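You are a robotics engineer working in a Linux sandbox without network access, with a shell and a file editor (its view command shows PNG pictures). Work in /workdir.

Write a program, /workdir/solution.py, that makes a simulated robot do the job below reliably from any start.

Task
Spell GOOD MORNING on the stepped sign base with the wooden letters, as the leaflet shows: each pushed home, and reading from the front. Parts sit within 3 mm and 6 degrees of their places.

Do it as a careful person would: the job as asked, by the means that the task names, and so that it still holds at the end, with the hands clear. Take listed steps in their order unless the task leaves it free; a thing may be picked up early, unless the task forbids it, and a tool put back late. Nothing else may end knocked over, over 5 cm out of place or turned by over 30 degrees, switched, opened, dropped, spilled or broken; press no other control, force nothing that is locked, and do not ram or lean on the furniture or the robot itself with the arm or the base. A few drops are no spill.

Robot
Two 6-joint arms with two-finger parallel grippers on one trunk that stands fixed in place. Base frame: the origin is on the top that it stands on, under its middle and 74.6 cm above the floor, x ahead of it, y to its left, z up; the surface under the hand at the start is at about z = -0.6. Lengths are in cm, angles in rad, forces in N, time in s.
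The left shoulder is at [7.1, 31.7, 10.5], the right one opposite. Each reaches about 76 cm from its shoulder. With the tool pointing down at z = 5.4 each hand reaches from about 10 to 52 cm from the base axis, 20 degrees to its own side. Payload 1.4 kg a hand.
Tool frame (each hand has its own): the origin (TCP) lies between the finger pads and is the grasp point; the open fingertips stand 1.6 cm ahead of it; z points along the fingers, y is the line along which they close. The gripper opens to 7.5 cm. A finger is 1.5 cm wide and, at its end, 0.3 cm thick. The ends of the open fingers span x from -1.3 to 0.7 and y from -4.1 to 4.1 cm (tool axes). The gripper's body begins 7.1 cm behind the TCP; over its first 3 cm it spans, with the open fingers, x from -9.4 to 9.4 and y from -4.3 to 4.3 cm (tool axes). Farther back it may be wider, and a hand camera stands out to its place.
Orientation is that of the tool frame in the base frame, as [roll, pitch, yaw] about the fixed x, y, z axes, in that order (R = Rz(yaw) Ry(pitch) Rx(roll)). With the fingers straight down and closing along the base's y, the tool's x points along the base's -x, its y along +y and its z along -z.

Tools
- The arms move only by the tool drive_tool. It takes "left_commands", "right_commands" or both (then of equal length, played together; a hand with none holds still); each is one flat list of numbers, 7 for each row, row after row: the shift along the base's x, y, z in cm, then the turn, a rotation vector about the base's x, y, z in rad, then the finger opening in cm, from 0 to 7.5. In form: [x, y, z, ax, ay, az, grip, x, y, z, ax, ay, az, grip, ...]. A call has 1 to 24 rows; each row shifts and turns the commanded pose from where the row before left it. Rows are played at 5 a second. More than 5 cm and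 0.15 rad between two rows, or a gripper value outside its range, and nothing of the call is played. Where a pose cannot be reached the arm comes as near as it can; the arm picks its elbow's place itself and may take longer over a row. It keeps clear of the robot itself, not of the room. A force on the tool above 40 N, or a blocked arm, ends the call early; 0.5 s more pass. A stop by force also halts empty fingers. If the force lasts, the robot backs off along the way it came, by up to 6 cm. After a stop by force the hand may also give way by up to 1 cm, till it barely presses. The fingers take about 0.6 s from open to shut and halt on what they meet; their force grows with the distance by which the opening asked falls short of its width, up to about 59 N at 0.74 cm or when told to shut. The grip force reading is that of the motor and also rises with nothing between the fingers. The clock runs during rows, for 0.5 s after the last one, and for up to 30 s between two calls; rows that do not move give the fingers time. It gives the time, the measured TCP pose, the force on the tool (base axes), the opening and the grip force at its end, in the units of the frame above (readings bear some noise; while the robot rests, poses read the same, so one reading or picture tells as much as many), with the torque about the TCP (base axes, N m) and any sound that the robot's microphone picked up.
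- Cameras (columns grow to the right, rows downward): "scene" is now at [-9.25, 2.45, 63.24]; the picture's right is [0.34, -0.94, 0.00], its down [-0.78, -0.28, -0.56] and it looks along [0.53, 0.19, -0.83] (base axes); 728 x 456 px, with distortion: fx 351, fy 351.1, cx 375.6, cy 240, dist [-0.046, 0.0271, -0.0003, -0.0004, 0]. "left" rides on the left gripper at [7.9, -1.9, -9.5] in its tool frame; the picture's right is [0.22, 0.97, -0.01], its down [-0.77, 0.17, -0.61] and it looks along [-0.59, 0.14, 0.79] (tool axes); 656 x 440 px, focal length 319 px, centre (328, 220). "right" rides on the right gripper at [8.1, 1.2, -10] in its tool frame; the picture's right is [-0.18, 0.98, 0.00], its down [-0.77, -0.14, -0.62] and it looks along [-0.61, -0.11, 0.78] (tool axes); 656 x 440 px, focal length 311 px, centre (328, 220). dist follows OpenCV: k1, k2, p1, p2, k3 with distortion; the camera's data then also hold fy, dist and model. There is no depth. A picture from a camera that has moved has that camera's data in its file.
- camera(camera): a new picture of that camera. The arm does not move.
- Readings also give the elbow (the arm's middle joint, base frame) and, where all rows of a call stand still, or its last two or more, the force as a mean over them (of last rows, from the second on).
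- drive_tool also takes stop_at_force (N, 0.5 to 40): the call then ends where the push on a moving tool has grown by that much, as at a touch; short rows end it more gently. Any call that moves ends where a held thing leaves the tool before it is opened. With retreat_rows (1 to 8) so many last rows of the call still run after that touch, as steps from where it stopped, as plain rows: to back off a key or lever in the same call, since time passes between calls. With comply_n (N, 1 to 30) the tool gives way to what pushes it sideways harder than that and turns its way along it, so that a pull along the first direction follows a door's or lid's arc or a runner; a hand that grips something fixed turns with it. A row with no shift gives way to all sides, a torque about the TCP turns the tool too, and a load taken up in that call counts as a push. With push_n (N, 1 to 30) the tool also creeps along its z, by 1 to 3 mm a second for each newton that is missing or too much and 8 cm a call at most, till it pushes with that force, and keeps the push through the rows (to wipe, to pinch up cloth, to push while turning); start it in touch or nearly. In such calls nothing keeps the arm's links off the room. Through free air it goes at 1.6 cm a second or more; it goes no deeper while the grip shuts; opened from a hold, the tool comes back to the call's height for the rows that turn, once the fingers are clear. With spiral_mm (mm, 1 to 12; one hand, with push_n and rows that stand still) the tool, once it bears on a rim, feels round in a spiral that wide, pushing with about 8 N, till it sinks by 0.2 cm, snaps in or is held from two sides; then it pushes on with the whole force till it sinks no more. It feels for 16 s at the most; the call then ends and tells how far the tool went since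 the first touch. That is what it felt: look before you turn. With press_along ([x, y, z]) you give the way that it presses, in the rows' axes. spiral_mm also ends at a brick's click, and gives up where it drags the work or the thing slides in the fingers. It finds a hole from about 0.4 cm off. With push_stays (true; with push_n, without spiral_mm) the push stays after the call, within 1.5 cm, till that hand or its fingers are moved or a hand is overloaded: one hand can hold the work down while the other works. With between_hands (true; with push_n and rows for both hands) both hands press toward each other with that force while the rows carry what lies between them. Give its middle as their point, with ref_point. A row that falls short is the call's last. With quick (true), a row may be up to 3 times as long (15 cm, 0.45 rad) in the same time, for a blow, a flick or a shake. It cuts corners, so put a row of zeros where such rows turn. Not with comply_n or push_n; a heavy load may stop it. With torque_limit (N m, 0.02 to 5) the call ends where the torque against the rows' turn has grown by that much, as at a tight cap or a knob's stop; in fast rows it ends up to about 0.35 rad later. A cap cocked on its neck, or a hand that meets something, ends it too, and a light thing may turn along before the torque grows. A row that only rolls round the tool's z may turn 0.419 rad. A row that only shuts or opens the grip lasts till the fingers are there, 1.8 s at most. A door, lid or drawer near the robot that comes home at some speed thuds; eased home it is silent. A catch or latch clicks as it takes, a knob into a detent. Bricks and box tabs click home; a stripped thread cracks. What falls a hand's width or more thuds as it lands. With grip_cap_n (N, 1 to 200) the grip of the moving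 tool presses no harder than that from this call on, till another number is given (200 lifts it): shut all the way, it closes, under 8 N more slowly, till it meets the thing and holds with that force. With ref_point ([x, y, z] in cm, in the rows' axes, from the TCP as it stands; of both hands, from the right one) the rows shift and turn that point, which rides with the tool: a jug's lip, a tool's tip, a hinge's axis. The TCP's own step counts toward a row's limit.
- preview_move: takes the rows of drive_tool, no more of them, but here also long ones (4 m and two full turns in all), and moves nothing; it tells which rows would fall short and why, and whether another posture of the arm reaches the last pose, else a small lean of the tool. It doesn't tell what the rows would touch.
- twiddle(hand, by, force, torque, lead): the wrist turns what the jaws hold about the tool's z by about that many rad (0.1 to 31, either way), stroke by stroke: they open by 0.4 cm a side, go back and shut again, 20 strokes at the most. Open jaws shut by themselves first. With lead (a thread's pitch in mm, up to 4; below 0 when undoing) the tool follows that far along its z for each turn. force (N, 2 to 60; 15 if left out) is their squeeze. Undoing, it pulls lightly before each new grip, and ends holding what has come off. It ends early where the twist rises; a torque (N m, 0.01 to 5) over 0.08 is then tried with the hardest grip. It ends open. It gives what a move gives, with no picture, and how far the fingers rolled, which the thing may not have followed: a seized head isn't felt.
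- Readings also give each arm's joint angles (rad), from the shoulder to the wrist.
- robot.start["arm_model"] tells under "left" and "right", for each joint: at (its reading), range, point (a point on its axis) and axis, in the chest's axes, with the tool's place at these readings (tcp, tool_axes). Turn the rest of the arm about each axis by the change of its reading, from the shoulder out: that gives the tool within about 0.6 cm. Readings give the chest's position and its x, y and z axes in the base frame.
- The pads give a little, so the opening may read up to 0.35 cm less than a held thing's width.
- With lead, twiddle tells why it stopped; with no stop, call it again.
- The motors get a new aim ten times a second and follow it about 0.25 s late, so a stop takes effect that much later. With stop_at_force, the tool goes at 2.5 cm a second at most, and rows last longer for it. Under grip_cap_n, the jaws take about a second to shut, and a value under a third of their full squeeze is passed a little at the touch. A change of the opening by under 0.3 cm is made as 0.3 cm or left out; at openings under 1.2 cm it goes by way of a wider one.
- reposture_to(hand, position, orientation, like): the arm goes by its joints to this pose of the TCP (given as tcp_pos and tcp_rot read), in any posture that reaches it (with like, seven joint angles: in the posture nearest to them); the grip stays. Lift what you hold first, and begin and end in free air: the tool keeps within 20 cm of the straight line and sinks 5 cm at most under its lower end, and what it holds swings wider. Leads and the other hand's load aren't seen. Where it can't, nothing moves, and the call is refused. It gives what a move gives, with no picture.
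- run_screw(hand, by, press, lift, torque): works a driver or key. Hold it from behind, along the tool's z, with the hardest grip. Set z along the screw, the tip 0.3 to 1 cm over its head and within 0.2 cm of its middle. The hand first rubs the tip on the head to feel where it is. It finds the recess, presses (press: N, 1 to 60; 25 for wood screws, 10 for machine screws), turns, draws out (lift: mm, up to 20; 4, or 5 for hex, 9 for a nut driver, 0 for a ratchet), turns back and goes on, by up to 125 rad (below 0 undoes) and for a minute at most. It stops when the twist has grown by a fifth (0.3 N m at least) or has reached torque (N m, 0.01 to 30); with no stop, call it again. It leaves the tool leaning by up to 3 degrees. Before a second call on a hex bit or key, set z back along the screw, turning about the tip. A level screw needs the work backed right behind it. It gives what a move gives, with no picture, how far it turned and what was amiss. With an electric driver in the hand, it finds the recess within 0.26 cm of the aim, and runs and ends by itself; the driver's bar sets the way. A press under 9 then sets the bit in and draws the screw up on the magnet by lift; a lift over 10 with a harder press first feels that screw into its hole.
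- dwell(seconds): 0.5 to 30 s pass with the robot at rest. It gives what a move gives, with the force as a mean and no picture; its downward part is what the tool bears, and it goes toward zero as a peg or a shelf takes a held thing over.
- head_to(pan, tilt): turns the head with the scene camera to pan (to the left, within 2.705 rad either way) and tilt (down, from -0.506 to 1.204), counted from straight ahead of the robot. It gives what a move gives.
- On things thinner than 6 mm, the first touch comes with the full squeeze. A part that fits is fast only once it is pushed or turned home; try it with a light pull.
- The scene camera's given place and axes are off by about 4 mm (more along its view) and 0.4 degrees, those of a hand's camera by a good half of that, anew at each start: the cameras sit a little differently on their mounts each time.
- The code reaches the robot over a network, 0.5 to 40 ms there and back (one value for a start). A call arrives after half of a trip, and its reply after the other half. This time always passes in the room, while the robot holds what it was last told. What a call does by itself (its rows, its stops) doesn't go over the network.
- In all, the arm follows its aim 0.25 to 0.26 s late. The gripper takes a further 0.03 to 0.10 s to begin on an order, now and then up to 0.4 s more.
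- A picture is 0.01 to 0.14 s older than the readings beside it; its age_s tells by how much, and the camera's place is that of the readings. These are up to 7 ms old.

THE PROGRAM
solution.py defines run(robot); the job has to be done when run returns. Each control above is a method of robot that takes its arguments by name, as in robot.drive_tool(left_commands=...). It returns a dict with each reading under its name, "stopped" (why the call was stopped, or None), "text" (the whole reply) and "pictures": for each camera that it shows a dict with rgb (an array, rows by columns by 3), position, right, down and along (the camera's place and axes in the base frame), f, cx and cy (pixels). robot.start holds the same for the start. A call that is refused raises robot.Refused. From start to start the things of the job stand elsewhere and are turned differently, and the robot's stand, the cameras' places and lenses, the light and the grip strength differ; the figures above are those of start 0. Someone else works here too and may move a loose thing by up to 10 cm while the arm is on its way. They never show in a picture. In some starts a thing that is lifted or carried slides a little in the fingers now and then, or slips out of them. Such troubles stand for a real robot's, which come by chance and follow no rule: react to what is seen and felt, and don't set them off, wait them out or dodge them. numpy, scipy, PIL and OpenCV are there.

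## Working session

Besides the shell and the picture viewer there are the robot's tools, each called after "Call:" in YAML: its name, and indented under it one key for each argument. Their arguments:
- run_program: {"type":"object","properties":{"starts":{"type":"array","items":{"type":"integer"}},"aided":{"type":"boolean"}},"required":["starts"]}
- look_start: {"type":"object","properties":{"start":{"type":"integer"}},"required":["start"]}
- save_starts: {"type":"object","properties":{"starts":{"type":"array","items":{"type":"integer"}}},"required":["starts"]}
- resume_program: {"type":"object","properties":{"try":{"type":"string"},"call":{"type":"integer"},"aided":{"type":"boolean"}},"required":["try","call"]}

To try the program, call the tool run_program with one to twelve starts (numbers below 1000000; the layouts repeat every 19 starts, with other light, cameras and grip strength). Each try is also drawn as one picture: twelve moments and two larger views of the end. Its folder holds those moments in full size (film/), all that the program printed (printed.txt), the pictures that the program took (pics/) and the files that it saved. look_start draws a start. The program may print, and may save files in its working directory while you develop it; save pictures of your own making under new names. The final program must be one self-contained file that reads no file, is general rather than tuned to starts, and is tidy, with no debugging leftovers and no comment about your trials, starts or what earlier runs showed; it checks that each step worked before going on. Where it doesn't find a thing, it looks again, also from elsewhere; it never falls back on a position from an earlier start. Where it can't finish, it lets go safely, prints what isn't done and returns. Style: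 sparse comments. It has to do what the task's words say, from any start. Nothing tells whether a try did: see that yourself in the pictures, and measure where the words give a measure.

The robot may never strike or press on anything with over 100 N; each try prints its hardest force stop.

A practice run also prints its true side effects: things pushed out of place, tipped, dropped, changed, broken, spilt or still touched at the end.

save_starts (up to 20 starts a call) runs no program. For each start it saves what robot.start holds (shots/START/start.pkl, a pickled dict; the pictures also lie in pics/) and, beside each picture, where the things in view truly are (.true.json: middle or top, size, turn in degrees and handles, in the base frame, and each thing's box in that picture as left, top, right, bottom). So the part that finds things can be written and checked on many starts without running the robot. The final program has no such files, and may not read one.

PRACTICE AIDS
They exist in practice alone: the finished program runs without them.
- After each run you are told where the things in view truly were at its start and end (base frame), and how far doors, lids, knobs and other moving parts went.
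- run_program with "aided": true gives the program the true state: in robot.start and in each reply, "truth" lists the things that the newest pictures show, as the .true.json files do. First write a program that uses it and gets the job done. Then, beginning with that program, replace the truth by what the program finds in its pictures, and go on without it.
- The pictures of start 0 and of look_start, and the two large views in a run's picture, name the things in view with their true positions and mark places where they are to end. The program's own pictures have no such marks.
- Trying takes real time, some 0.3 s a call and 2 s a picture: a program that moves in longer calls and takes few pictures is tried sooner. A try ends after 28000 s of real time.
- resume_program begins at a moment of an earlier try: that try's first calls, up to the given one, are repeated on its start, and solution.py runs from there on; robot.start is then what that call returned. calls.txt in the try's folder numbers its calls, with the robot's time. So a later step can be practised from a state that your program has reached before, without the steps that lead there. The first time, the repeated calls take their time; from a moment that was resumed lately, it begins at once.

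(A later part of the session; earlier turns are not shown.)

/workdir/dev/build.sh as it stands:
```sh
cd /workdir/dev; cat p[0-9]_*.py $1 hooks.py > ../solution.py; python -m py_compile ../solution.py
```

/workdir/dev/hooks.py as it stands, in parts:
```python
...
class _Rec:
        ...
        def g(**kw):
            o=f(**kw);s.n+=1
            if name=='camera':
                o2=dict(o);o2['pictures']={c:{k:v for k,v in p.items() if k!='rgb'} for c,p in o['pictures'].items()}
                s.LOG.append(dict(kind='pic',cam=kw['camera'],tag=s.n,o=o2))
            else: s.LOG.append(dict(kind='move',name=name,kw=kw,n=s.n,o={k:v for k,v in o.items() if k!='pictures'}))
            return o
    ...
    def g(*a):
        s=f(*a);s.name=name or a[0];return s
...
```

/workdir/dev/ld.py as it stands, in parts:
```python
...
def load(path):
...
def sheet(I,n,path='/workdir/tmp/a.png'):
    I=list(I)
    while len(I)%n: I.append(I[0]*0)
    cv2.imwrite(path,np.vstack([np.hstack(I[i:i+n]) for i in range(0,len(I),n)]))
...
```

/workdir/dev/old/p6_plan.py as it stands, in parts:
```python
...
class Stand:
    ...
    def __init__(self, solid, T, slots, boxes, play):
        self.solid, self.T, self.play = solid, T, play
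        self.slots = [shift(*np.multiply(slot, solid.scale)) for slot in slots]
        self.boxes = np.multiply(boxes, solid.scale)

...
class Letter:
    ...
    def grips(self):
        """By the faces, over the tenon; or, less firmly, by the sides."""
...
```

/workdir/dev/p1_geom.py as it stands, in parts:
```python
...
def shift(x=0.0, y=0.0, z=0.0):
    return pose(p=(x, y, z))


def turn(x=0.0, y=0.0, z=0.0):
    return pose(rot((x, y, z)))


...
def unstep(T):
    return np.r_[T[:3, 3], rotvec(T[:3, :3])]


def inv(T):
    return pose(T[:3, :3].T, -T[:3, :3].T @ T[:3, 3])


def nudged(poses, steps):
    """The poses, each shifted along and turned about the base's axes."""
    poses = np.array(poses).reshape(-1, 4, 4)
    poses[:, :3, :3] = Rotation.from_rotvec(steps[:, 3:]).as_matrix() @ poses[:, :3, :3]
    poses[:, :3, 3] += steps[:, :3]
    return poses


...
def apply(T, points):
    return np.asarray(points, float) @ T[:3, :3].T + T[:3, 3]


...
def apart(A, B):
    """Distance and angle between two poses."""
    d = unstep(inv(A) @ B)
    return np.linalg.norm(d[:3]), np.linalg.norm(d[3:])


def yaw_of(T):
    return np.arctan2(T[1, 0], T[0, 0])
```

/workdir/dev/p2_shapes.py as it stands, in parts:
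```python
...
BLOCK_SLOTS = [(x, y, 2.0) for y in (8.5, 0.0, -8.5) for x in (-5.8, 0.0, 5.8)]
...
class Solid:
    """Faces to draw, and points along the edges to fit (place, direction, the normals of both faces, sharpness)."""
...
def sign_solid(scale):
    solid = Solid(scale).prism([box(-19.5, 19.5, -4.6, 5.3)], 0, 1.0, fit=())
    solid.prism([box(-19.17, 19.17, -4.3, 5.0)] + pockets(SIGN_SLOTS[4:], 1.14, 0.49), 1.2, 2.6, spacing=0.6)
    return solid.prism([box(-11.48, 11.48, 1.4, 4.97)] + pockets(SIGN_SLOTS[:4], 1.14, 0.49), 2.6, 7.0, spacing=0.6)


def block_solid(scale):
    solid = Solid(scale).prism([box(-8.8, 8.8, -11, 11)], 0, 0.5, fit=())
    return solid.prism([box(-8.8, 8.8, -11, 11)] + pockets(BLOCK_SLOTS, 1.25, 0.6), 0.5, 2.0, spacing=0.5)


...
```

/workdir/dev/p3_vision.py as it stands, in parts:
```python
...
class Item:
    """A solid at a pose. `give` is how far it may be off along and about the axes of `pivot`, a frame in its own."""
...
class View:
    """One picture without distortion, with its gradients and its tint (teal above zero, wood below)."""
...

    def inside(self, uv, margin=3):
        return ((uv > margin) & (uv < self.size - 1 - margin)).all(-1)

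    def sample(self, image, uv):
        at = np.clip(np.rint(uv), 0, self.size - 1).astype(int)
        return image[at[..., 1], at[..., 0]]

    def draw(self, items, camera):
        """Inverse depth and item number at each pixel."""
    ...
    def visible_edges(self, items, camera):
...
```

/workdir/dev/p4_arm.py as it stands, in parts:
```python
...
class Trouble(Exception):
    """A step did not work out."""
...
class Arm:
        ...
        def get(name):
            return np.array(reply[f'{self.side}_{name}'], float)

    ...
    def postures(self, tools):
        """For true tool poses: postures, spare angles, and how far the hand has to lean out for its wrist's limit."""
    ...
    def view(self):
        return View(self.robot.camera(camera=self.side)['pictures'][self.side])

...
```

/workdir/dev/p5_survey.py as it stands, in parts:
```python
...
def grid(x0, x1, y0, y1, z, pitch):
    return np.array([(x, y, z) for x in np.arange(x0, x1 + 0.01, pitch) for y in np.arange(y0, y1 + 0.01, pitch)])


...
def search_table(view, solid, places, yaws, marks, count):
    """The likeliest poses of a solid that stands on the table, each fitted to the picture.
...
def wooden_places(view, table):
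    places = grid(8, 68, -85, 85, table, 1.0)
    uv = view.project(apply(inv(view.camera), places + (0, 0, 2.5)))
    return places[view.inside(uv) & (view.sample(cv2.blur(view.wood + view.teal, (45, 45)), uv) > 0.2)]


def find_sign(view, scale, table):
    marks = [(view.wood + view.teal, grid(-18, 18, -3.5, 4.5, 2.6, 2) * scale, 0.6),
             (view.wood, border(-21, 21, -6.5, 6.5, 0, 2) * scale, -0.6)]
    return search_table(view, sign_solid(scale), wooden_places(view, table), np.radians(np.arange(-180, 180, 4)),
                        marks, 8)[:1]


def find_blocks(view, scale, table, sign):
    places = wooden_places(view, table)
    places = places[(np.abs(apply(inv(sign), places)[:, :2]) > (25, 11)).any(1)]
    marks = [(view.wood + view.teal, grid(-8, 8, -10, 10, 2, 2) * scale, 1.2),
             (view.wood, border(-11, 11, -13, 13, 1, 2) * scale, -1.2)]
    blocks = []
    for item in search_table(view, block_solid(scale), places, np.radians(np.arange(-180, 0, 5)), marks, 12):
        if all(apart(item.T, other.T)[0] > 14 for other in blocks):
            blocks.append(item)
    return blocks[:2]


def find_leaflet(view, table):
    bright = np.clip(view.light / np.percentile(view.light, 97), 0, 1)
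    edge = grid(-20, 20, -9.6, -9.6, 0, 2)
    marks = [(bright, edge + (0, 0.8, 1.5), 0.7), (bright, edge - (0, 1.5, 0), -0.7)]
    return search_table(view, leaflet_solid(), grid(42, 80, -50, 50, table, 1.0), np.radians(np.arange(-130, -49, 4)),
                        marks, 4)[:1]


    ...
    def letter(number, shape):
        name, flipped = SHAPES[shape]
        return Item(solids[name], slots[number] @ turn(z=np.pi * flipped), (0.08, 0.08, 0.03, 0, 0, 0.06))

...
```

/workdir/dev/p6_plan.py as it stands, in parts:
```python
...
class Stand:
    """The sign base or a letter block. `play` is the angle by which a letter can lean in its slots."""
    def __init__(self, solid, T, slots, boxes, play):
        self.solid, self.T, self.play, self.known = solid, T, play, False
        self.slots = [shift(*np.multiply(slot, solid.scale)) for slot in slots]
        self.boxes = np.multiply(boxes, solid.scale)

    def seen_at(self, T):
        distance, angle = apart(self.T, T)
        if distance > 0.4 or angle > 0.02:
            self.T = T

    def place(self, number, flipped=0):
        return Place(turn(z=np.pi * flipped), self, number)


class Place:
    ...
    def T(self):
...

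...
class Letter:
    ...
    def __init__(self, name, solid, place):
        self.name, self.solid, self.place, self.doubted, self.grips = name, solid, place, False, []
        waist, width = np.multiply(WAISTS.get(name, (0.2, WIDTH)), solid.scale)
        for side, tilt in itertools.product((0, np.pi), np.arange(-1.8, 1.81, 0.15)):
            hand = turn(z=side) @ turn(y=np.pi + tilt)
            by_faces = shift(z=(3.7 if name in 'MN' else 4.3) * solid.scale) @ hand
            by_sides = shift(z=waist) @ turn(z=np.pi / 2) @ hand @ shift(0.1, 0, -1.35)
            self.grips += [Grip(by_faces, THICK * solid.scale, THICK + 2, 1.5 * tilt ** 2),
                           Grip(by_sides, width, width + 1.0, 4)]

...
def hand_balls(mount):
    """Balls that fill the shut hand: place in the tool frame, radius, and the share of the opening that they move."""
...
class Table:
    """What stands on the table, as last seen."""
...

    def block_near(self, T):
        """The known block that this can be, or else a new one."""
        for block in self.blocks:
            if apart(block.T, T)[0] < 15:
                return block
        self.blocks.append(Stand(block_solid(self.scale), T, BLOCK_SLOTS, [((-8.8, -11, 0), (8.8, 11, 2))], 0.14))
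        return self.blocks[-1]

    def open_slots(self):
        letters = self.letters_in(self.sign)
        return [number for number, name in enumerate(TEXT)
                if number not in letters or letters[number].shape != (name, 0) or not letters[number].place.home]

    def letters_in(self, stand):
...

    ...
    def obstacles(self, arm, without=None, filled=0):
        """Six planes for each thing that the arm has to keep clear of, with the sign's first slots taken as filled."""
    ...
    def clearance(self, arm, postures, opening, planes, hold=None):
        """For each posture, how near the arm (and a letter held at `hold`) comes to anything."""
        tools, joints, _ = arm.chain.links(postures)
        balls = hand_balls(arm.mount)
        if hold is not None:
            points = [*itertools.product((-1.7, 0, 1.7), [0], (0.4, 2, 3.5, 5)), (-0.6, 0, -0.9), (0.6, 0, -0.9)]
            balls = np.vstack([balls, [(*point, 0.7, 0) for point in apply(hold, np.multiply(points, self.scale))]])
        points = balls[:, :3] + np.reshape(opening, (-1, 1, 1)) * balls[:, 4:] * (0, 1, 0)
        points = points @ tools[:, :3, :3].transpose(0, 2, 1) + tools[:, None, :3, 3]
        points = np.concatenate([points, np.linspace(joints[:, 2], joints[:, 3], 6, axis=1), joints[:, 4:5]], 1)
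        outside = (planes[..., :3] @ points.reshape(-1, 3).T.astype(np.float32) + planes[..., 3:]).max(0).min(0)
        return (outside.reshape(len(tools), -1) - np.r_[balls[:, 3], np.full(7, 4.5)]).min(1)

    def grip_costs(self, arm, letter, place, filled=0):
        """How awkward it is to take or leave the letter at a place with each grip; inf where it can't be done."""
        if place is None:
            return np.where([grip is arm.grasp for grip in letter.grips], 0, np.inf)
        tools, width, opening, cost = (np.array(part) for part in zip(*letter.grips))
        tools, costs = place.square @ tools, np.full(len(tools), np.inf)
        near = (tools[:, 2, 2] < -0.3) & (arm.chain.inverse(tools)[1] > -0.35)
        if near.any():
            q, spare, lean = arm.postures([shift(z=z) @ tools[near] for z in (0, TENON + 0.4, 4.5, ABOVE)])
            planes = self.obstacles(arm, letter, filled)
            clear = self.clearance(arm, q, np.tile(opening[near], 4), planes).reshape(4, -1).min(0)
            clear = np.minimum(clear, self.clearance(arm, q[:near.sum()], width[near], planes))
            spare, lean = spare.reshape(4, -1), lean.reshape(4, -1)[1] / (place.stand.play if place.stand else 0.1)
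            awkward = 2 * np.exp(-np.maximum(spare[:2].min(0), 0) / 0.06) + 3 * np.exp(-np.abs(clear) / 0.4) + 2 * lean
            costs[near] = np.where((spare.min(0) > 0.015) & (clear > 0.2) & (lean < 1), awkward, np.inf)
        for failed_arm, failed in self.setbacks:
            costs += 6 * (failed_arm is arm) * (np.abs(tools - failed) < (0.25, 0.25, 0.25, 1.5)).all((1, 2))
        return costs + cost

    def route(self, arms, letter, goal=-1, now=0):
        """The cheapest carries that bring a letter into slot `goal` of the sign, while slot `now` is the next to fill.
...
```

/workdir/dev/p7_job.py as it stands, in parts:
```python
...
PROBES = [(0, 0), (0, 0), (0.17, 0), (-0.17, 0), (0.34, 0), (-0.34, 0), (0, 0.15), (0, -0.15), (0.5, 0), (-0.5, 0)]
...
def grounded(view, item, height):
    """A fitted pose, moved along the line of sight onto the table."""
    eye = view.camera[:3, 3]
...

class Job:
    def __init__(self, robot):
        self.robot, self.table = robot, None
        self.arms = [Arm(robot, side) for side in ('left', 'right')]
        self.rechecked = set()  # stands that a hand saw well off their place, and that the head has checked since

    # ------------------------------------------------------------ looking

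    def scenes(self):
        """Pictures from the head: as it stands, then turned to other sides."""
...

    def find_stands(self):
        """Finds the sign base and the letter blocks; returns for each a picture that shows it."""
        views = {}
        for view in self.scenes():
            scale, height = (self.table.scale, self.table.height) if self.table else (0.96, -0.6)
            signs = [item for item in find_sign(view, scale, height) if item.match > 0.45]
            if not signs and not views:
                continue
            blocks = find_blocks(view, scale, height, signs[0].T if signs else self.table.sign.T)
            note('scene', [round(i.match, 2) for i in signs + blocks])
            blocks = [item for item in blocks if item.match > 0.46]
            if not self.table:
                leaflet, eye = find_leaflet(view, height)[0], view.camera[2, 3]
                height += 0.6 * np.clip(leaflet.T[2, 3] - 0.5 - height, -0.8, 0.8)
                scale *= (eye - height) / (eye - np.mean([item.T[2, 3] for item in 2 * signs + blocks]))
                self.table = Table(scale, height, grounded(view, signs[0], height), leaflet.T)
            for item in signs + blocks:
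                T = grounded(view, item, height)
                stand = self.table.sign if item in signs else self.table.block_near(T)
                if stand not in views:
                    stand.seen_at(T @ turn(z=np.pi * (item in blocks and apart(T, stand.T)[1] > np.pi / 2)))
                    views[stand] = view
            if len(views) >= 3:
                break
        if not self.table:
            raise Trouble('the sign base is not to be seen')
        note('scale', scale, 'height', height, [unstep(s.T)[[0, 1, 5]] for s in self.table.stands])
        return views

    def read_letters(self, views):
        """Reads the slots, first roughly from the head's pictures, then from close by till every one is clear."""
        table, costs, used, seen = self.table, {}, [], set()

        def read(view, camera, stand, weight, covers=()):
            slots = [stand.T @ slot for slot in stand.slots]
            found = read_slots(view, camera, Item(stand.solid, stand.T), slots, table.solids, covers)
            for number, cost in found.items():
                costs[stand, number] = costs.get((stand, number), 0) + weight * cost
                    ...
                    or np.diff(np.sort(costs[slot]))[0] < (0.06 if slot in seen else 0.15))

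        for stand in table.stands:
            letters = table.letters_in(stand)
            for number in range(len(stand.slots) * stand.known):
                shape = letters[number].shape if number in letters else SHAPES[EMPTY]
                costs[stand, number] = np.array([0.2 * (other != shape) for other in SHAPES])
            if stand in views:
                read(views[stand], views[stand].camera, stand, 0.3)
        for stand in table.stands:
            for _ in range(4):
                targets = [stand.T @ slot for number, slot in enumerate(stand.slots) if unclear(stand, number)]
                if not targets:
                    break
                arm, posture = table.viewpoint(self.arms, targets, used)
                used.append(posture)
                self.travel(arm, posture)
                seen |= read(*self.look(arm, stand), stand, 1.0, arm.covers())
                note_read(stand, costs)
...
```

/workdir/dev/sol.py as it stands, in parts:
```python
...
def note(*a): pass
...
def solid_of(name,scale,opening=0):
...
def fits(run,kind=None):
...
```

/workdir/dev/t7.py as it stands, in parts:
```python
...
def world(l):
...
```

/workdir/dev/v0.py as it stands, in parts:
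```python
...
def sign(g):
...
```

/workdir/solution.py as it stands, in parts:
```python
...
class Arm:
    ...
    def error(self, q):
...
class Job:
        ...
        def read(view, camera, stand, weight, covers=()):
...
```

```bash
cd /workdir/dev && cat > t15.py <<'E'
from sol import *
P=[p for p in load('/workdir/runs/011_start42/log.pkl') if p['cam']=='scene']
Q=[p for p in load('/workdir/runs/011_start39/log.pkl') if p['cam']=='scene']
print([p['tag'] for p in P],[p['tag'] for p in Q])
sheet([p['rgb'][:,:,::-1] for p in (P[1],P[-1],Q[0],Q[-1])],2)
E
python t15.py; grep -h "scene\|scale" ../runs/011_start*/notes.txt
```

```text
[7, 288, 290, 292, 294, 300, 302, 304, 306] [7, 419, 421, 423, 425, 427, 429]
[7] scene [np.float64(0.89), np.float64(0.58), np.float64(0.59)]
[7] scale 0.951 height -0.407 [array([37.957, 17.64 , -1.607]), array([29.636, 50.501, -1.718]), array([ 36.645, -20.434,  -1.29 ])]
[429] scale 0.951 height -0.407 [array([37.957, 17.64 , -1.607]), array([29.636, 50.501, -1.718]), array([ 36.645, -20.434,  -1.29 ])]
[7] scene [np.float64(0.89), np.float64(0.57), np.float64(0.61)]
[7] scale 0.960 height -1.080 [array([ 37.843, -19.516,  -1.536]), array([ 28.043, -52.804,  -1.487]), array([34.723, 15.109, -1.125])]
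[292] scene [np.float64(0.46), np.float64(0.83), np.float64(0.21)]
[294] scene [np.float64(0.85), np.float64(0.84)]
[294] scale 0.960 height -1.080 [array([ 34.691, -19.83 ,  -1.535]), array([ 28.043, -52.804,  -1.487]), array([34.061, 15.466, -1.125])]
[304] scene [np.float64(0.45), np.float64(0.82), np.float64(0.21)]
[306] scene [np.float64(0.86), np.float64(0.84)]
[306] scale 0.960 height -1.080 [array([ 34.718, -19.055,  -1.535]), array([ 28.043, -52.804,  -1.487]), array([34.061, 15.466, -1.125])]
```

View /workdir/tmp/a.png

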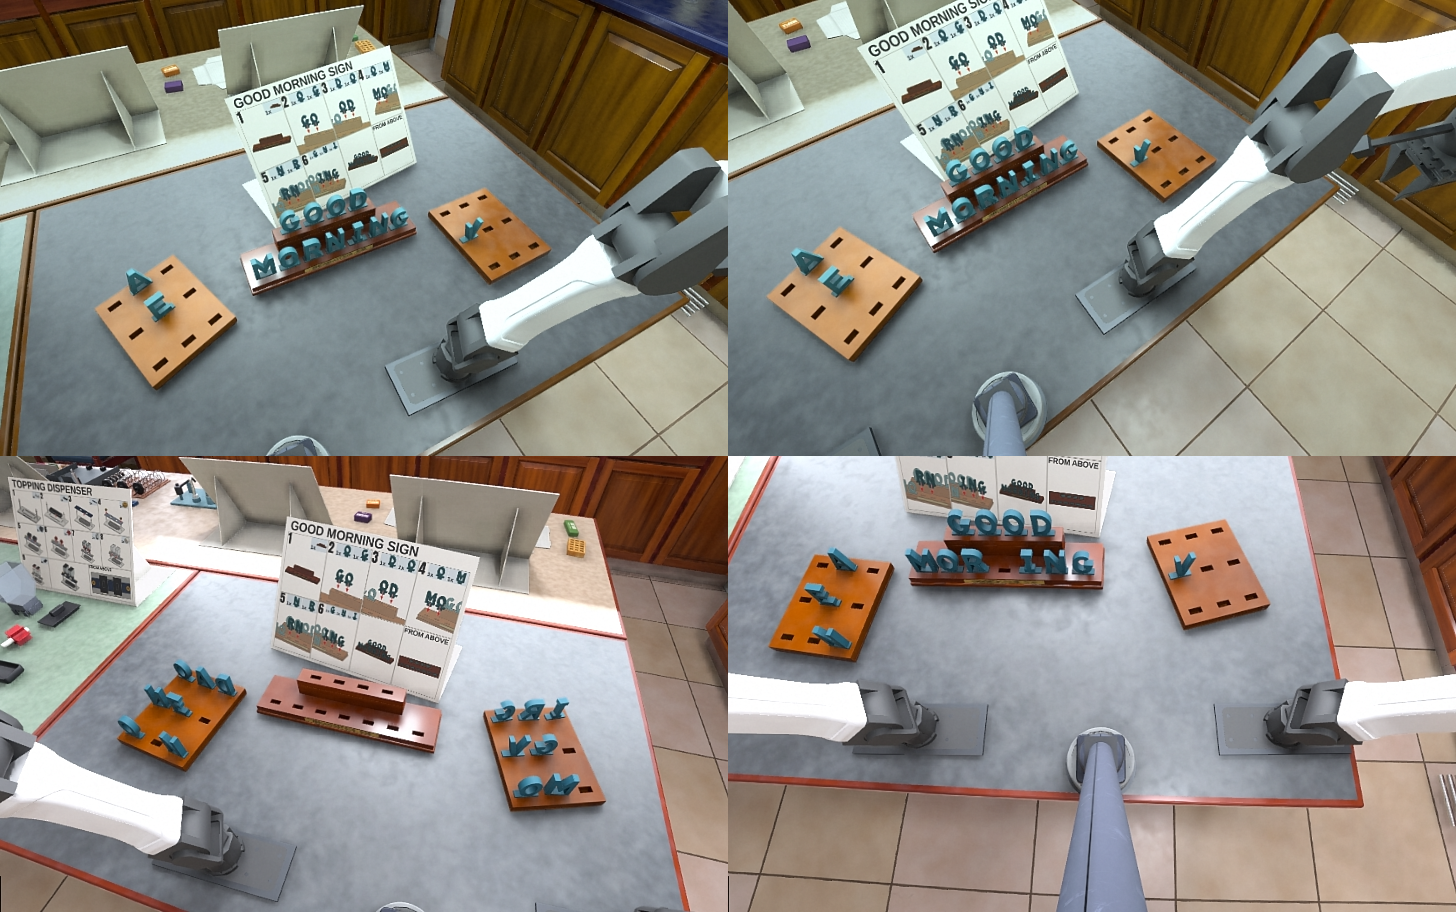

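```bash
cd /workdir/dev && cat > t15.py <<'E'
from t7 import *
arms,tb=world(1)
L=tb.letters_in(tb.blocks[0])[8];print(L.place.T[:3,3])
for fl in(0,1):
  L.place=L.place.stand.place(8,fl); print(fl,tb.route(arms,L,7,7)[0])
for a in arms:
    tools=L.place.T@np.array([g.tool for g in L.grips[::2]])
    q,spare,lean=a.postures([shift(z=z)@tools for z in (0,1.8,4.5,8)]);cl=tb.clearance(a,q,3.4,tb.obstacles(a,L))
    for i in range(len(tools)):
        if tools[i,2,2]<-.8 and spare.reshape(4,-1)[:,i].min()>-.3: print(a.side,i,tools[i,:3,2],tools[i,:3,0],spare.reshape(4,-1)[:,i],lean.reshape(4,-1)[:,i],cl.reshape(4,-1)[:,i],q[i])
print(arms[0].chain.range)
E
python t15.py
```

```text
[20.19 45.66  1.35]
0 7.007585807144562
1 5.28074414348907
left 8 [ 0.08  0.56 -0.83] [-0.11 -0.82 -0.56] [0.45 0.46 0.44 0.4 ] [0. 0. 0. 0.] [1.99 3.79 4.8  5.4 ] [-0.64 -0.52  2.56  0.66  1.99  0.7 ]
left 9 [ 0.06  0.43 -0.9 ] [-0.12 -0.89 -0.43] [0.46 0.44 0.41 0.38] [0. 0. 0. 0.] [1.92 3.72 4.8  5.4 ] [-0.74 -0.41  2.46  0.73  1.85  0.65]
left 10 [ 0.04  0.29 -0.96] [-0.13 -0.95 -0.3 ] [0.43 0.42 0.39 0.34] [0. 0. 0. 0.] [1.88 3.68 4.8  5.4 ] [-0.82 -0.29  2.37  0.82  1.74  0.6 ]
left 11 [ 0.02  0.15 -0.99] [-0.14 -0.98 -0.15] [0.41 0.39 0.37 0.25] [0. 0. 0. 0.] [1.88 3.68 4.8  5.4 ] [-0.88 -0.17  2.27  0.91  1.65  0.55]
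left 12 [ 0.  0. -1.] [-0.14 -0.99 -0.  ] [0.38 0.37 0.29 0.15] [0. 0. 0. 0.] [1.91 3.71 4.8  5.4 ] [-0.94 -0.04  2.17  1.01  1.57  0.5 ]
left 13 [-0.02 -0.15 -0.99] [-0.14 -0.98  0.15] [0.36 0.3  0.2  0.06] [0. 0. 0. 0.] [1.84 3.29 4.8  5.4 ] [-0.98  0.09  2.08  1.11  1.51  0.45]
left 14 [-0.04 -0.29 -0.96] [-0.13 -0.95  0.3 ] [0.27 0.2  0.1  0.03] [0.   0.   0.   0.09] [1.61 2.4  4.24 5.34] [-1.01  0.22  1.98  1.21  1.45  0.4 ]
left 15 [-0.06 -0.43 -0.9 ] [-0.12 -0.89  0.43] [0.17 0.1  0.03 0.03] [0.   0.   0.04 0.22] [0.45 1.44 3.95 5.27] [-1.04  0.35  1.89  1.32  1.4   0.36]
left 16 [-0.08 -0.56 -0.83] [-0.11 -0.82  0.56] [0.06 0.03 0.03 0.03] [0.   0.04 0.17 0.36] [-1.23  0.91  3.91  5.21] [-1.06  0.48  1.8   1.42  1.36  0.31]
left 38 [ 0.02  0.15 -0.99] [0.14 0.98 0.15] [-0.3 -0.3 -0.3 -0.3] [0. 0. 0. 0.] [1.84 3.64 4.8  5.4 ] [-0.59 -0.44  2.51  0.97  1.68 -2.3 ]
left 39 [ 0.04  0.29 -0.96] [0.13 0.95 0.3 ] [-0.19 -0.19 -0.19 -0.19] [0. 0. 0. 0.] [1.81 3.61 4.8  5.4 ] [-0.47 -0.52  2.6   0.89  1.82 -2.2 ]
left 40 [ 0.06  0.43 -0.9 ] [0.12 0.89 0.43] [-0.09 -0.09 -0.09 -0.09] [0. 0. 0. 0.] [1.81 3.61 4.8  5.29] [-0.35 -0.57  2.69  0.8   1.97 -2.1 ]
left 41 [ 0.08  0.56 -0.83] [0.11 0.82 0.56] [0.02 0.02 0.02 0.02] [0. 0. 0. 0.] [1.85 3.65 4.8  5.25] [-0.22 -0.58  2.77  0.72  2.13 -1.99]
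right 8 [ 0.08  0.56 -0.83] [-0.11 -0.82 -0.56] [-0.02 -0.01 -0.02 -0.04] [1. 1. 1. 1.] [-5.83 -4.03 -2.57 -2.57] [ 1.38  1.44  0.58 -0.48  1.54 -0.04]
right 9 [ 0.06  0.43 -0.9 ] [-0.12 -0.89 -0.43] [-0.11 -0.11 -0.13 -0.17] [1. 1. 1. 1.] [-4.19 -2.53 -2.58 -2.68] [ 1.38  1.54  0.24 -0.08  1.55 -0.05]
[[-2.53  2.97]
 [-1.49  2.01]
 [ 0.08  3.  ]
 [-1.49  1.49]
 [ 0.08  3.06]
 [-2.01  2.01]]
```

```bash
cd /workdir/dev && cat > state.py <<'E'
# replays a logged run up to call N and returns its globals and job
import sys,glob,os,pickle,gc
os.environ['OPENBLAS_NUM_THREADS']='1'
from ld import *
def state(run,N,src=None):
    d=glob.glob(f'/workdir/runs/{run}*')[0]
    src=open(src or d+'/solution.py').read()
    L=pickle.load(open(d+'/log.pkl','rb')); P={p['tag']:p for p in load(d+'/log.pkl')}
    class Fake:
        class Refused(Exception): pass
        start=L[0]['o']; n=0
        def __getattr__(s,name):
            def f(**kw):
                s.n+=1
                if s.n>min(N,len(L)-1): raise SystemExit('end')
                l=L[s.n]
                if (name=='camera')!=(l['kind']=='pic'): print('diverged at',s.n); raise SystemExit()
                return dict(pictures={l['cam']:P[l['tag']]}) if name=='camera' else l['o']
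            return f
    os.makedirs('/workdir/tmp/replay',exist_ok=True);os.chdir('/workdir/tmp/replay')
    G={};exec(compile(src,'solution','exec'),G);J=[];init=G['Job'].__init__
    G['Job'].__init__=lambda s,r:(init(s,r),J.append(s))[0]
    try: G['run'](Fake())
    except SystemExit: pass
    os.chdir('/workdir/dev'); G['job']=J[0]; return G
E
cat > t15.py <<'E'
from state import *
globals().update(state('011_start39',15)); tb=job.table
np.set_printoptions(precision=2)
L=[l for l in tb.letters if l.name=='N'][0]
for a in job.arms:
    print(a.bias)
    tools=tb.sign.place(7).T@np.array([g.tool for g in L.grips[::2]])
    q,spare,lean=a.postures([shift(z=z)@tools for z in (0,1.8,4.5,8)]);cl=tb.clearance(a,q,3.4,tb.obstacles(a,L,7))
    for i in range(len(tools)):
        if tools[i,2,2]<-.7 and spare.reshape(4,-1)[:,i].min()>-.1: print(a.side,i,tools[i,:3,2],spare.reshape(4,-1)[:,i],lean.reshape(4,-1)[:,i],cl.reshape(4,-1)[:,i],q[i],a.error(q[i]))
E
python t15.py
```

```text
[-0.01 -0.01 -0.   -0.02 -0.01 -0.04 -0.   -0.   -0.    0.   -0.51  0.01 -0.07 -0.   -0.01  0.01  0.  ]
left 7 [-0.02 -0.68 -0.73] [0.33 0.32 0.3  0.23] [0. 0. 0. 0.] [-1.11 -1.14  1.03  2.31] [ 0.15  0.19  1.97  0.94  0.84 -1.41] [[ 0.34  0.15  0.44 -0.02 -0.07 -0.01]]
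left 8 [-0.02 -0.56 -0.83] [0.32 0.31 0.29 0.22] [0. 0. 0. 0.] [-0.86  0.37  1.03  2.31] [ 0.22  0.19  1.93  0.95  0.99 -1.33] [[ 0.34  0.07  0.43 -0.02 -0.06 -0.01]]
left 9 [-0.02 -0.43 -0.9 ] [0.31 0.3  0.28 0.19] [0. 0. 0. 0.] [-0.68  0.68  1.47  2.39] [ 0.3   0.2   1.89  0.98  1.15 -1.26] [[ 0.32  0.01  0.41 -0.02 -0.05 -0.02]]
left 10 [-0.01 -0.3  -0.96] [0.3  0.29 0.26 0.15] [0. 0. 0. 0.] [-0.19  0.88  1.54  2.37] [ 0.37  0.22  1.85  1.02  1.3  -1.2 ] [[ 0.29 -0.06  0.37 -0.03 -0.05 -0.02]]
left 11 [-0.01 -0.15 -0.99] [0.29 0.27 0.25 0.11] [0. 0. 0. 0.] [0.12 0.88 1.53 2.31] [ 0.45  0.27  1.79  1.07  1.44 -1.14] [[ 0.24 -0.1   0.31 -0.03 -0.04 -0.02]]
left 12 [-0. -0. -1.] [0.27 0.26 0.19 0.05] [0. 0. 0. 0.] [0.02 0.88 1.52 2.25] [ 0.52  0.33  1.74  1.12  1.58 -1.07] [[ 0.19 -0.13  0.24 -0.03 -0.03 -0.02]]
left 13 [ 0.01  0.15 -0.99] [0.26 0.23 0.13 0.03] [0.   0.   0.   0.03] [-0.84  0.16  1.39  2.21] [ 0.58  0.4   1.67  1.19  1.71 -1.01] [[ 0.12 -0.14  0.16 -0.03 -0.02 -0.02]]
left 14 [ 0.01  0.3  -0.96] [0.22 0.16 0.06 0.03] [0.   0.   0.   0.09] [-0.82 -0.81  0.81  2.15] [ 0.63  0.48  1.61  1.26  1.83 -0.94] [[ 0.05 -0.13  0.07 -0.03 -0.02 -0.01]]
left 15 [ 0.02  0.43 -0.9 ] [0.14 0.08 0.03 0.03] [0.   0.   0.04 0.17] [-0.8  -0.83  0.39  2.06] [ 0.68  0.57  1.54  1.35  1.94 -0.86] [[-0.02 -0.1  -0.   -0.03 -0.01 -0.01]]
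left 16 [ 0.02  0.56 -0.83] [0.04 0.03 0.03 0.03] [0.   0.04 0.13 0.26] [-0.84 -0.7   0.    1.92] [ 0.71  0.67  1.47  1.44  2.04 -0.78] [[-0.1  -0.05 -0.08 -0.03 -0.   -0.01]]
left 17 [ 0.02  0.68 -0.73] [0.03 0.03 0.03 0.03] [0.09 0.14 0.24 0.36] [-1.42 -0.52 -0.17  1.78] [ 0.74  0.71  1.46  1.46  2.14 -0.69] [[-0.14 -0.01 -0.1  -0.03  0.   -0.  ]]
left 34 [ 0.02  0.43 -0.9 ] [-0.07 -0.07 -0.07 -0.07] [0.   0.   0.04 0.16] [-0.56  0.42  1.15  1.99] [0.49 0.36 1.68 1.34 1.99 2.08] [[-0.15 -0.1   0.24 -0.03 -0.02 -0.01]]
left 35 [ 0.01  0.3  -0.96] [0.03 0.03 0.03 0.03] [0.   0.   0.   0.08] [-0.52 -0.05  1.31  2.06] [0.42 0.3  1.75 1.24 1.86 1.98] [[-0.09 -0.07  0.32 -0.03 -0.02 -0.02]]
left 36 [ 0.01  0.15 -0.99] [0.11 0.11 0.11 0.03] [0.   0.   0.   0.01] [-0.2   0.73  1.33  2.05] [0.34 0.25 1.82 1.16 1.73 1.9 ] [[-0.04 -0.03  0.38 -0.02 -0.03 -0.02]]
left 37 [ 0.  0. -1.] [0.19 0.19 0.19 0.08] [0. 0. 0. 0.] [0.05 0.73 1.34 2.07] [0.26 0.22 1.87 1.09 1.58 1.82] [[-0.01  0.04  0.43 -0.02 -0.04 -0.02]]
left 38 [-0.01 -0.15 -0.99] [0.27 0.27 0.27 0.14] [0. 0. 0. 0.] [-0.8   0.25  1.31  2.07] [0.19 0.21 1.92 1.03 1.43 1.74] [[ 0.    0.11  0.45 -0.02 -0.05 -0.02]]
left 39 [-0.01 -0.3  -0.96] [0.33 0.32 0.3  0.18] [0. 0. 0. 0.] [-0.94 -0.81  0.82  2.02] [0.12 0.22 1.96 0.99 1.28 1.67] [[ 0.    0.18  0.46 -0.02 -0.05 -0.02]]
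left 40 [-0.02 -0.43 -0.9 ] [0.34 0.33 0.31 0.22] [0. 0. 0. 0.] [-0.95 -0.88  0.24  1.88] [0.05 0.24 2.   0.95 1.13 1.6 ] [[-0.02  0.25  0.45 -0.01 -0.06 -0.01]]
left 41 [-0.02 -0.56 -0.83] [0.35 0.34 0.32 0.25] [0. 0. 0. 0.] [-1.55 -1.   -0.56  1.69] [-0.01  0.28  2.02  0.92  0.98  1.53] [[-0.05  0.31  0.42 -0.01 -0.06 -0.01]]
left 42 [-0.02 -0.68 -0.73] [0.35 0.34 0.33 0.27] [0. 0. 0. 0.] [-2.79 -1.48 -0.92  0.22] [-0.06  0.34  2.04  0.91  0.84  1.45] [[-0.09  0.37  0.38 -0.01 -0.07 -0.01]]
[-0.   -0.01 -0.   -0.01 -0.01 -0.   -0.   -0.   -0.   -0.   -0.21 -0.24 -0.03  0.   -0.   -0.    0.  ]
right 32 [ 0.02  0.68 -0.73] [0.13 0.12 0.09 0.04] [0. 0. 0. 0.] [-0.58 -0.58  1.03  1.91] [ 0.93  0.78  1.17  0.57  1.18 -0.47] [[ 0.19 -0.05  1.21  0.03 -0.02 -0.  ]]
right 33 [ 0.02  0.56 -0.83] [0.05 0.03 0.03 0.03] [0.   0.   0.05 0.12] [-0.57 -0.09  1.11  2.17] [ 0.96  0.93  0.84  0.88  1.26 -0.49] [[ 0.17 -0.05  1.19  0.03 -0.02 -0.  ]]
right 34 [ 0.02  0.43 -0.9 ] [0.03 0.03 0.03 0.03] [0.1  0.13 0.18 0.25] [-0.17  0.34  1.32  2.34] [ 0.99  0.97  0.74  0.97  1.34 -0.51] [[ 0.16 -0.05  1.18  0.03 -0.02 -0.  ]]
right 35 [ 0.01  0.3  -0.96] [0.03 0.03 0.03 0.03] [0.23 0.26 0.31 0.38] [0.36 0.74 1.36 2.29] [ 1.01  0.97  0.74  0.96  1.42 -0.51] [[ 0.16 -0.05  1.17  0.03 -0.01 -0.  ]]
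right 36 [ 0.01  0.15 -0.99] [0.03 0.03 0.03 0.03] [0.37 0.39 0.44 0.51] [0.66 1.   1.37 2.21] [ 1.03  0.97  0.74  0.96  1.5  -0.5 ] [[ 0.15 -0.04  1.17  0.03 -0.01 -0.  ]]
right 37 [ 0.  0. -1.] [0.03 0.03 0.03 0.03] [0.5  0.53 0.57 0.64] [0.75 1.01 1.37 2.14] [ 1.05  0.97  0.74  0.96  1.58 -0.49] [[ 0.14 -0.04  1.16  0.03 -0.01 -0.  ]]
right 38 [-0.01 -0.15 -0.99] [0.03 0.03 0.03 0.03] [0.63 0.66 0.71 0.78] [0.79 1.02 1.34 2.08] [ 1.07  0.97  0.74  0.96  1.64 -0.46] [[ 0.14 -0.04  1.16  0.03 -0.01 -0.  ]]
right 39 [-0.01 -0.3  -0.96] [0.03 0.03 0.03 0.03] [0.78 0.8  0.85 0.92] [0.8  0.92 1.3  2.03] [ 1.09  0.97  0.75  0.95  1.71 -0.44] [[ 0.13 -0.04  1.15  0.03 -0.01 -0.  ]]
right 40 [-0.02 -0.43 -0.9 ] [ 0.03  0.03  0.03 -0.07] [0.92 0.95 0.99 1.  ] [0.82 0.81 1.23 2.  ] [ 1.1   0.97  0.75  0.94  1.76 -0.4 ] [[ 0.13 -0.05  1.15  0.03 -0.01 -0.  ]]
```

```bash
cd /workdir/dev && cat > ed.py <<'E'
def sub(f,a,b):
    s=open(f).read(); assert s.count(a)==1,(f,a,s.count(a)); open(f,'w').write(s.replace(a,b))
def span(f,a,b,new):
    s=open(f).read(); i=s.index(a); j=s.index(b,i) if b else len(s); open(f,'w').write(s[:i]+new+s[j:])
E
python - <<'E'
from ed import *
sub('p6_plan.py',"""        balls = hand_balls(arm.mount)
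""","""        tools, balls = nudged(tools, arm.error(postures)), hand_balls(arm.mount)
""")
sub('p6_plan.py',"""            awkward = 2 * np.exp(-np.maximum(spare[:2].min(0), 0) / 0.06) + 3 * np.exp(-np.abs(clear) / 0.4) + 2 * lean
            costs[near] = np.where((spare.min(0) > 0.015) & (clear > 0.2) & (lean < 1), awkward, np.inf)
""","""            awkward = 2 * np.exp(-np.maximum(spare[:2].min(0), 0) / 0.06) + 3 * np.exp(-np.abs(clear) / 0.4) + 2 * lean
            awkward += 20 * (clear < 0.2)
            costs[near] = np.where((spare.min(0) > 0.015) & (clear > 0) & (lean < 1), awkward, np.inf)
""")
sub('p6_plan.py',"(3.7 if name in 'MN' else 4.3)","{'M': 3.7, 'N': 4.1}.get(name, 4.3)")
sub('p5_survey.py',"def find_leaflet(",'''def find_again(view, items):
    """Finds a known stand, the last of the items, with its letters on it, up to 12 cm from where it was."""
    T, whole = items[-1].T, Solid()
    for item, edges in zip(items, view.visible_edges(items, view.camera)):
        own, up = inv(T) @ item.T, np.tile((0, 0, 1, 0, 0, 1, 1), (len(edges), 1))
        edges = np.c_[apply(own, edges[:, :3]), edges[:, 3:] @ own[:3, :3].T, up]
        whole.edges = np.vstack([whole.edges, edges[::1 if item is items[-1] else 4]])
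    near, label = view.draw(items, view.camera)
    if len(whole.edges) < 100:
        return []
    marks = []
    for image, shown in ((view.wood, label == len(items) - 1), (view.teal, (label >= 0) & (label < len(items) - 1))):
        uv = np.argwhere(shown)[::shown.sum() // 60 + 1, ::-1]
        marks += [(image, apply(inv(T) @ view.camera, view.rays(uv) / view.sample(near, uv)[:, None]), 0.6)][:len(uv)]
    return search_table(view, whole, grid(-12, 12, -12, 12, 0, 0.6) + T[:3, 3],
                        yaw_of(T) + np.radians(np.arange(-45, 46, 3)), marks, 4)[:1]


def find_leaflet(''')
sub('p3_vision.py',"""    def inside(""","""    def rays(self, uv):
        return np.c_[(uv - self.centre) / self.f, np.ones(len(uv))]

    def inside(""")
E
cat > t15.py <<'E'
from sol import *
np.set_printoptions(precision=2,suppress=True,linewidth=200)
rng=np.random.default_rng(0)
for run in ['011_start39','011_start42']:
    last={}
    for f in pickle.load(open(f'/workdir/runs/{run}/fits.pkl','rb')):
        if '42' in run and f['n']>287: break
        its=[Item(solid_of(n,s),T) for n,s,T,g,r in f['items'] if not r]; last[round(its[-1].T[1,3])]=its
    for p in [p for p in load(f'/workdir/runs/{run}/log.pkl') if p['cam']=='scene'][1:7]:
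        v=View(p);o=[];t=time.time()
        for its in last.values():
            T=its[-1].T
            for M in (np.eye(4),T@shift(*rng.uniform(-7,7,2))@turn(z=rng.uniform(-.5,.5))@inv(T)):
                r=find_again(v,[Item(i.solid,M@i.T) for i in its])
                o.append('%.2f d%.1f'%(r[0].match,apart(grounded(v,r[0],T[2,3]),T)[0]) if r else '---------')
        print(p['tag'],' | '.join(o),'%.1fs'%(time.time()-t))
E
python t15.py
```

```text
419 0.82 d0.0 | 0.75 d0.0 | 0.88 d0.0 | 0.88 d0.0 | 0.68 d0.0 | 0.68 d0.0 5.0s
421 0.84 d0.0 | 0.80 d0.0 | 0.89 d0.0 | 0.88 d0.0 | 0.69 d0.1 | 0.69 d0.1 5.1s
423 0.81 d0.2 | 0.78 d0.2 | 0.90 d0.2 | 0.91 d0.2 | 0.69 d0.2 | 0.66 d0.2 5.1s
425 --------- | --------- | 0.87 d0.2 | 0.87 d0.2 | 0.68 d0.3 | 0.71 d0.3 3.5s
427 0.83 d0.1 | 0.81 d0.1 | 0.88 d0.1 | 0.88 d0.1 | 0.68 d0.1 | 0.68 d0.1 4.9s
429 0.84 d0.0 | 0.84 d0.0 | 0.89 d0.1 | 0.89 d0.1 | 0.68 d0.1 | 0.67 d0.1 5.0s
288 0.86 d0.0 | 0.86 d0.0 | 0.89 d0.1 | 0.89 d0.1 | 0.67 d0.0 | 0.66 d0.0 4.8s
290 0.89 d0.4 | 0.90 d0.4 | 0.85 d0.4 | 0.84 d0.4 | 0.68 d0.5 | 0.69 d0.5 5.0s
292 --------- | --------- | 0.87 d0.8 | 0.87 d0.7 | 0.71 d0.8 | 0.73 d0.8 3.3s
294 0.85 d0.1 | 0.85 d0.1 | 0.89 d0.1 | 0.88 d0.1 | 0.67 d0.2 | 0.69 d0.2 4.9s
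300 0.86 d0.1 | 0.86 d0.1 | 0.89 d0.1 | 0.90 d0.1 | 0.67 d0.2 | 0.67 d0.2 4.9s
302 0.90 d0.4 | 0.90 d0.4 | 0.85 d0.4 | 0.85 d0.4 | 0.69 d0.5 | 0.68 d0.5 4.9s
```

```bash
cd /workdir/dev && python - <<'E'
from ed import *
sub('p5_survey.py','def find_again(view, items):','def find_again(view, items, span):')
sub('p5_survey.py','up to 12 cm from where','up to `span` from where')
sub('p5_survey.py','grid(-12, 12, -12, 12, 0, 0.6)','grid(-span, span, -span, span, 0, 0.6)')
span('p6_plan.py',"    def block_near(","    def open_slots(",'''    def add_block(self, T):
        if all(apart(block.T, T)[0] > 15 for block in self.blocks):
            self.blocks.append(Stand(block_solid(self.scale), T, BLOCK_SLOTS, [((-8.8, -11, 0), (8.8, 11, 2))], 0.14))

    def items(self, stand):
        return [Item(letter.solid, letter.place.T) for letter in self.letters_in(stand).values()] + [
            Item(stand.solid, stand.T)]

''')
span('p7_job.py',"    def find_stands(","    def read_letters(",'''    def find_stands(self):
        """Finds the sign base and the letter blocks; returns for each a picture that shows it."""
        views = {}
        for count, view in enumerate(self.scenes()):
            table = self.table = self.table or first_sight(view)
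            if not table:
                continue
            for item in find_blocks(view, table.scale, table.height, table.sign.T) if len(table.blocks) < 2 else ():
                table.add_block(grounded(view, item, table.height))
            for stand in [stand for stand in table.stands if stand not in views]:
                found = find_again(view, table.items(stand), 12 + 2 * count) if stand.read else []
                note('scene', [round(float(i.match), 2) for i in found])
                if found and found[0].match > 0.55:
                    stand.seen_at(grounded(view, found[0], table.height))
                elif stand.read:
                    continue
                views[stand] = view
            if len(views) >= 3:
                break
        if not self.table:
            raise Trouble('the sign base is not to be seen')
        note('scale', table.scale, 'height', table.height, [unstep(s.T)[[0, 1, 5]] for s in self.table.stands])
        return views

''')
sub('p7_job.py',"class Job:",'''def first_sight(view):
    """The table with the sign base, the leaflet and the blocks, from one of the head's pictures."""
    scale, height, eye = 0.96, -0.6, view.camera[2, 3]
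    for sign in find_sign(view, scale, height):
        blocks, leaflet = find_blocks(view, scale, height, sign.T), find_leaflet(view, height)
        height += 0.6 * np.clip(leaflet.T[2, 3] - 0.5 - height, -0.8, 0.8)
        scale *= (eye - height) / (eye - np.mean([item.T[2, 3] for item in (sign, sign, *blocks)]))
        table = Table(scale, height, grounded(view, sign, height), leaflet.T)
        for block in blocks:
            table.add_block(grounded(view, block, height))
        return table


class Job:''')
sub('p7_job.py',"""                read(views[stand], views[stand].camera, stand, 0.3)
""","""                read(views[stand], views[stand].camera, stand, 0.3)
                stand.read = True
""")
sub('p6_plan.py',"self.solid, self.T, self.play, self.known = solid, T, play, False","self.solid, self.T, self.play = solid, T, play\n        self.read = self.known = False  # whether its letters have been read from afar, and from close by")
sub('p5_survey.py',"""    return search_table(view, sign_solid(scale), wooden_places(view, table), np.radians(np.arange(-180, 180, 4)),
                        marks, 8)[:1]
""","""    fits = search_table(view, sign_solid(scale), wooden_places(view, table), np.arange(-np.pi, np.pi, 0.07), marks, 8)
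    return [item for item in fits[:1] if item.match > 0.6]
""")
sub('p5_survey.py',"        if all(apart(item.T, other.T)[0] > 14","        if item.match > 0.46 and all(apart(item.T, other.T)[0] > 14")
sub('p5_survey.py',"""np.radians(np.arange(-130, -49, 4)),
                        marks, 4)[:1]""","""np.radians(np.arange(-130, -49, 4)),
                        marks, 4)[0]""")
sub('t7.py','block_near','add_block')
E
sh build.sh
```

```text
(no output)
```

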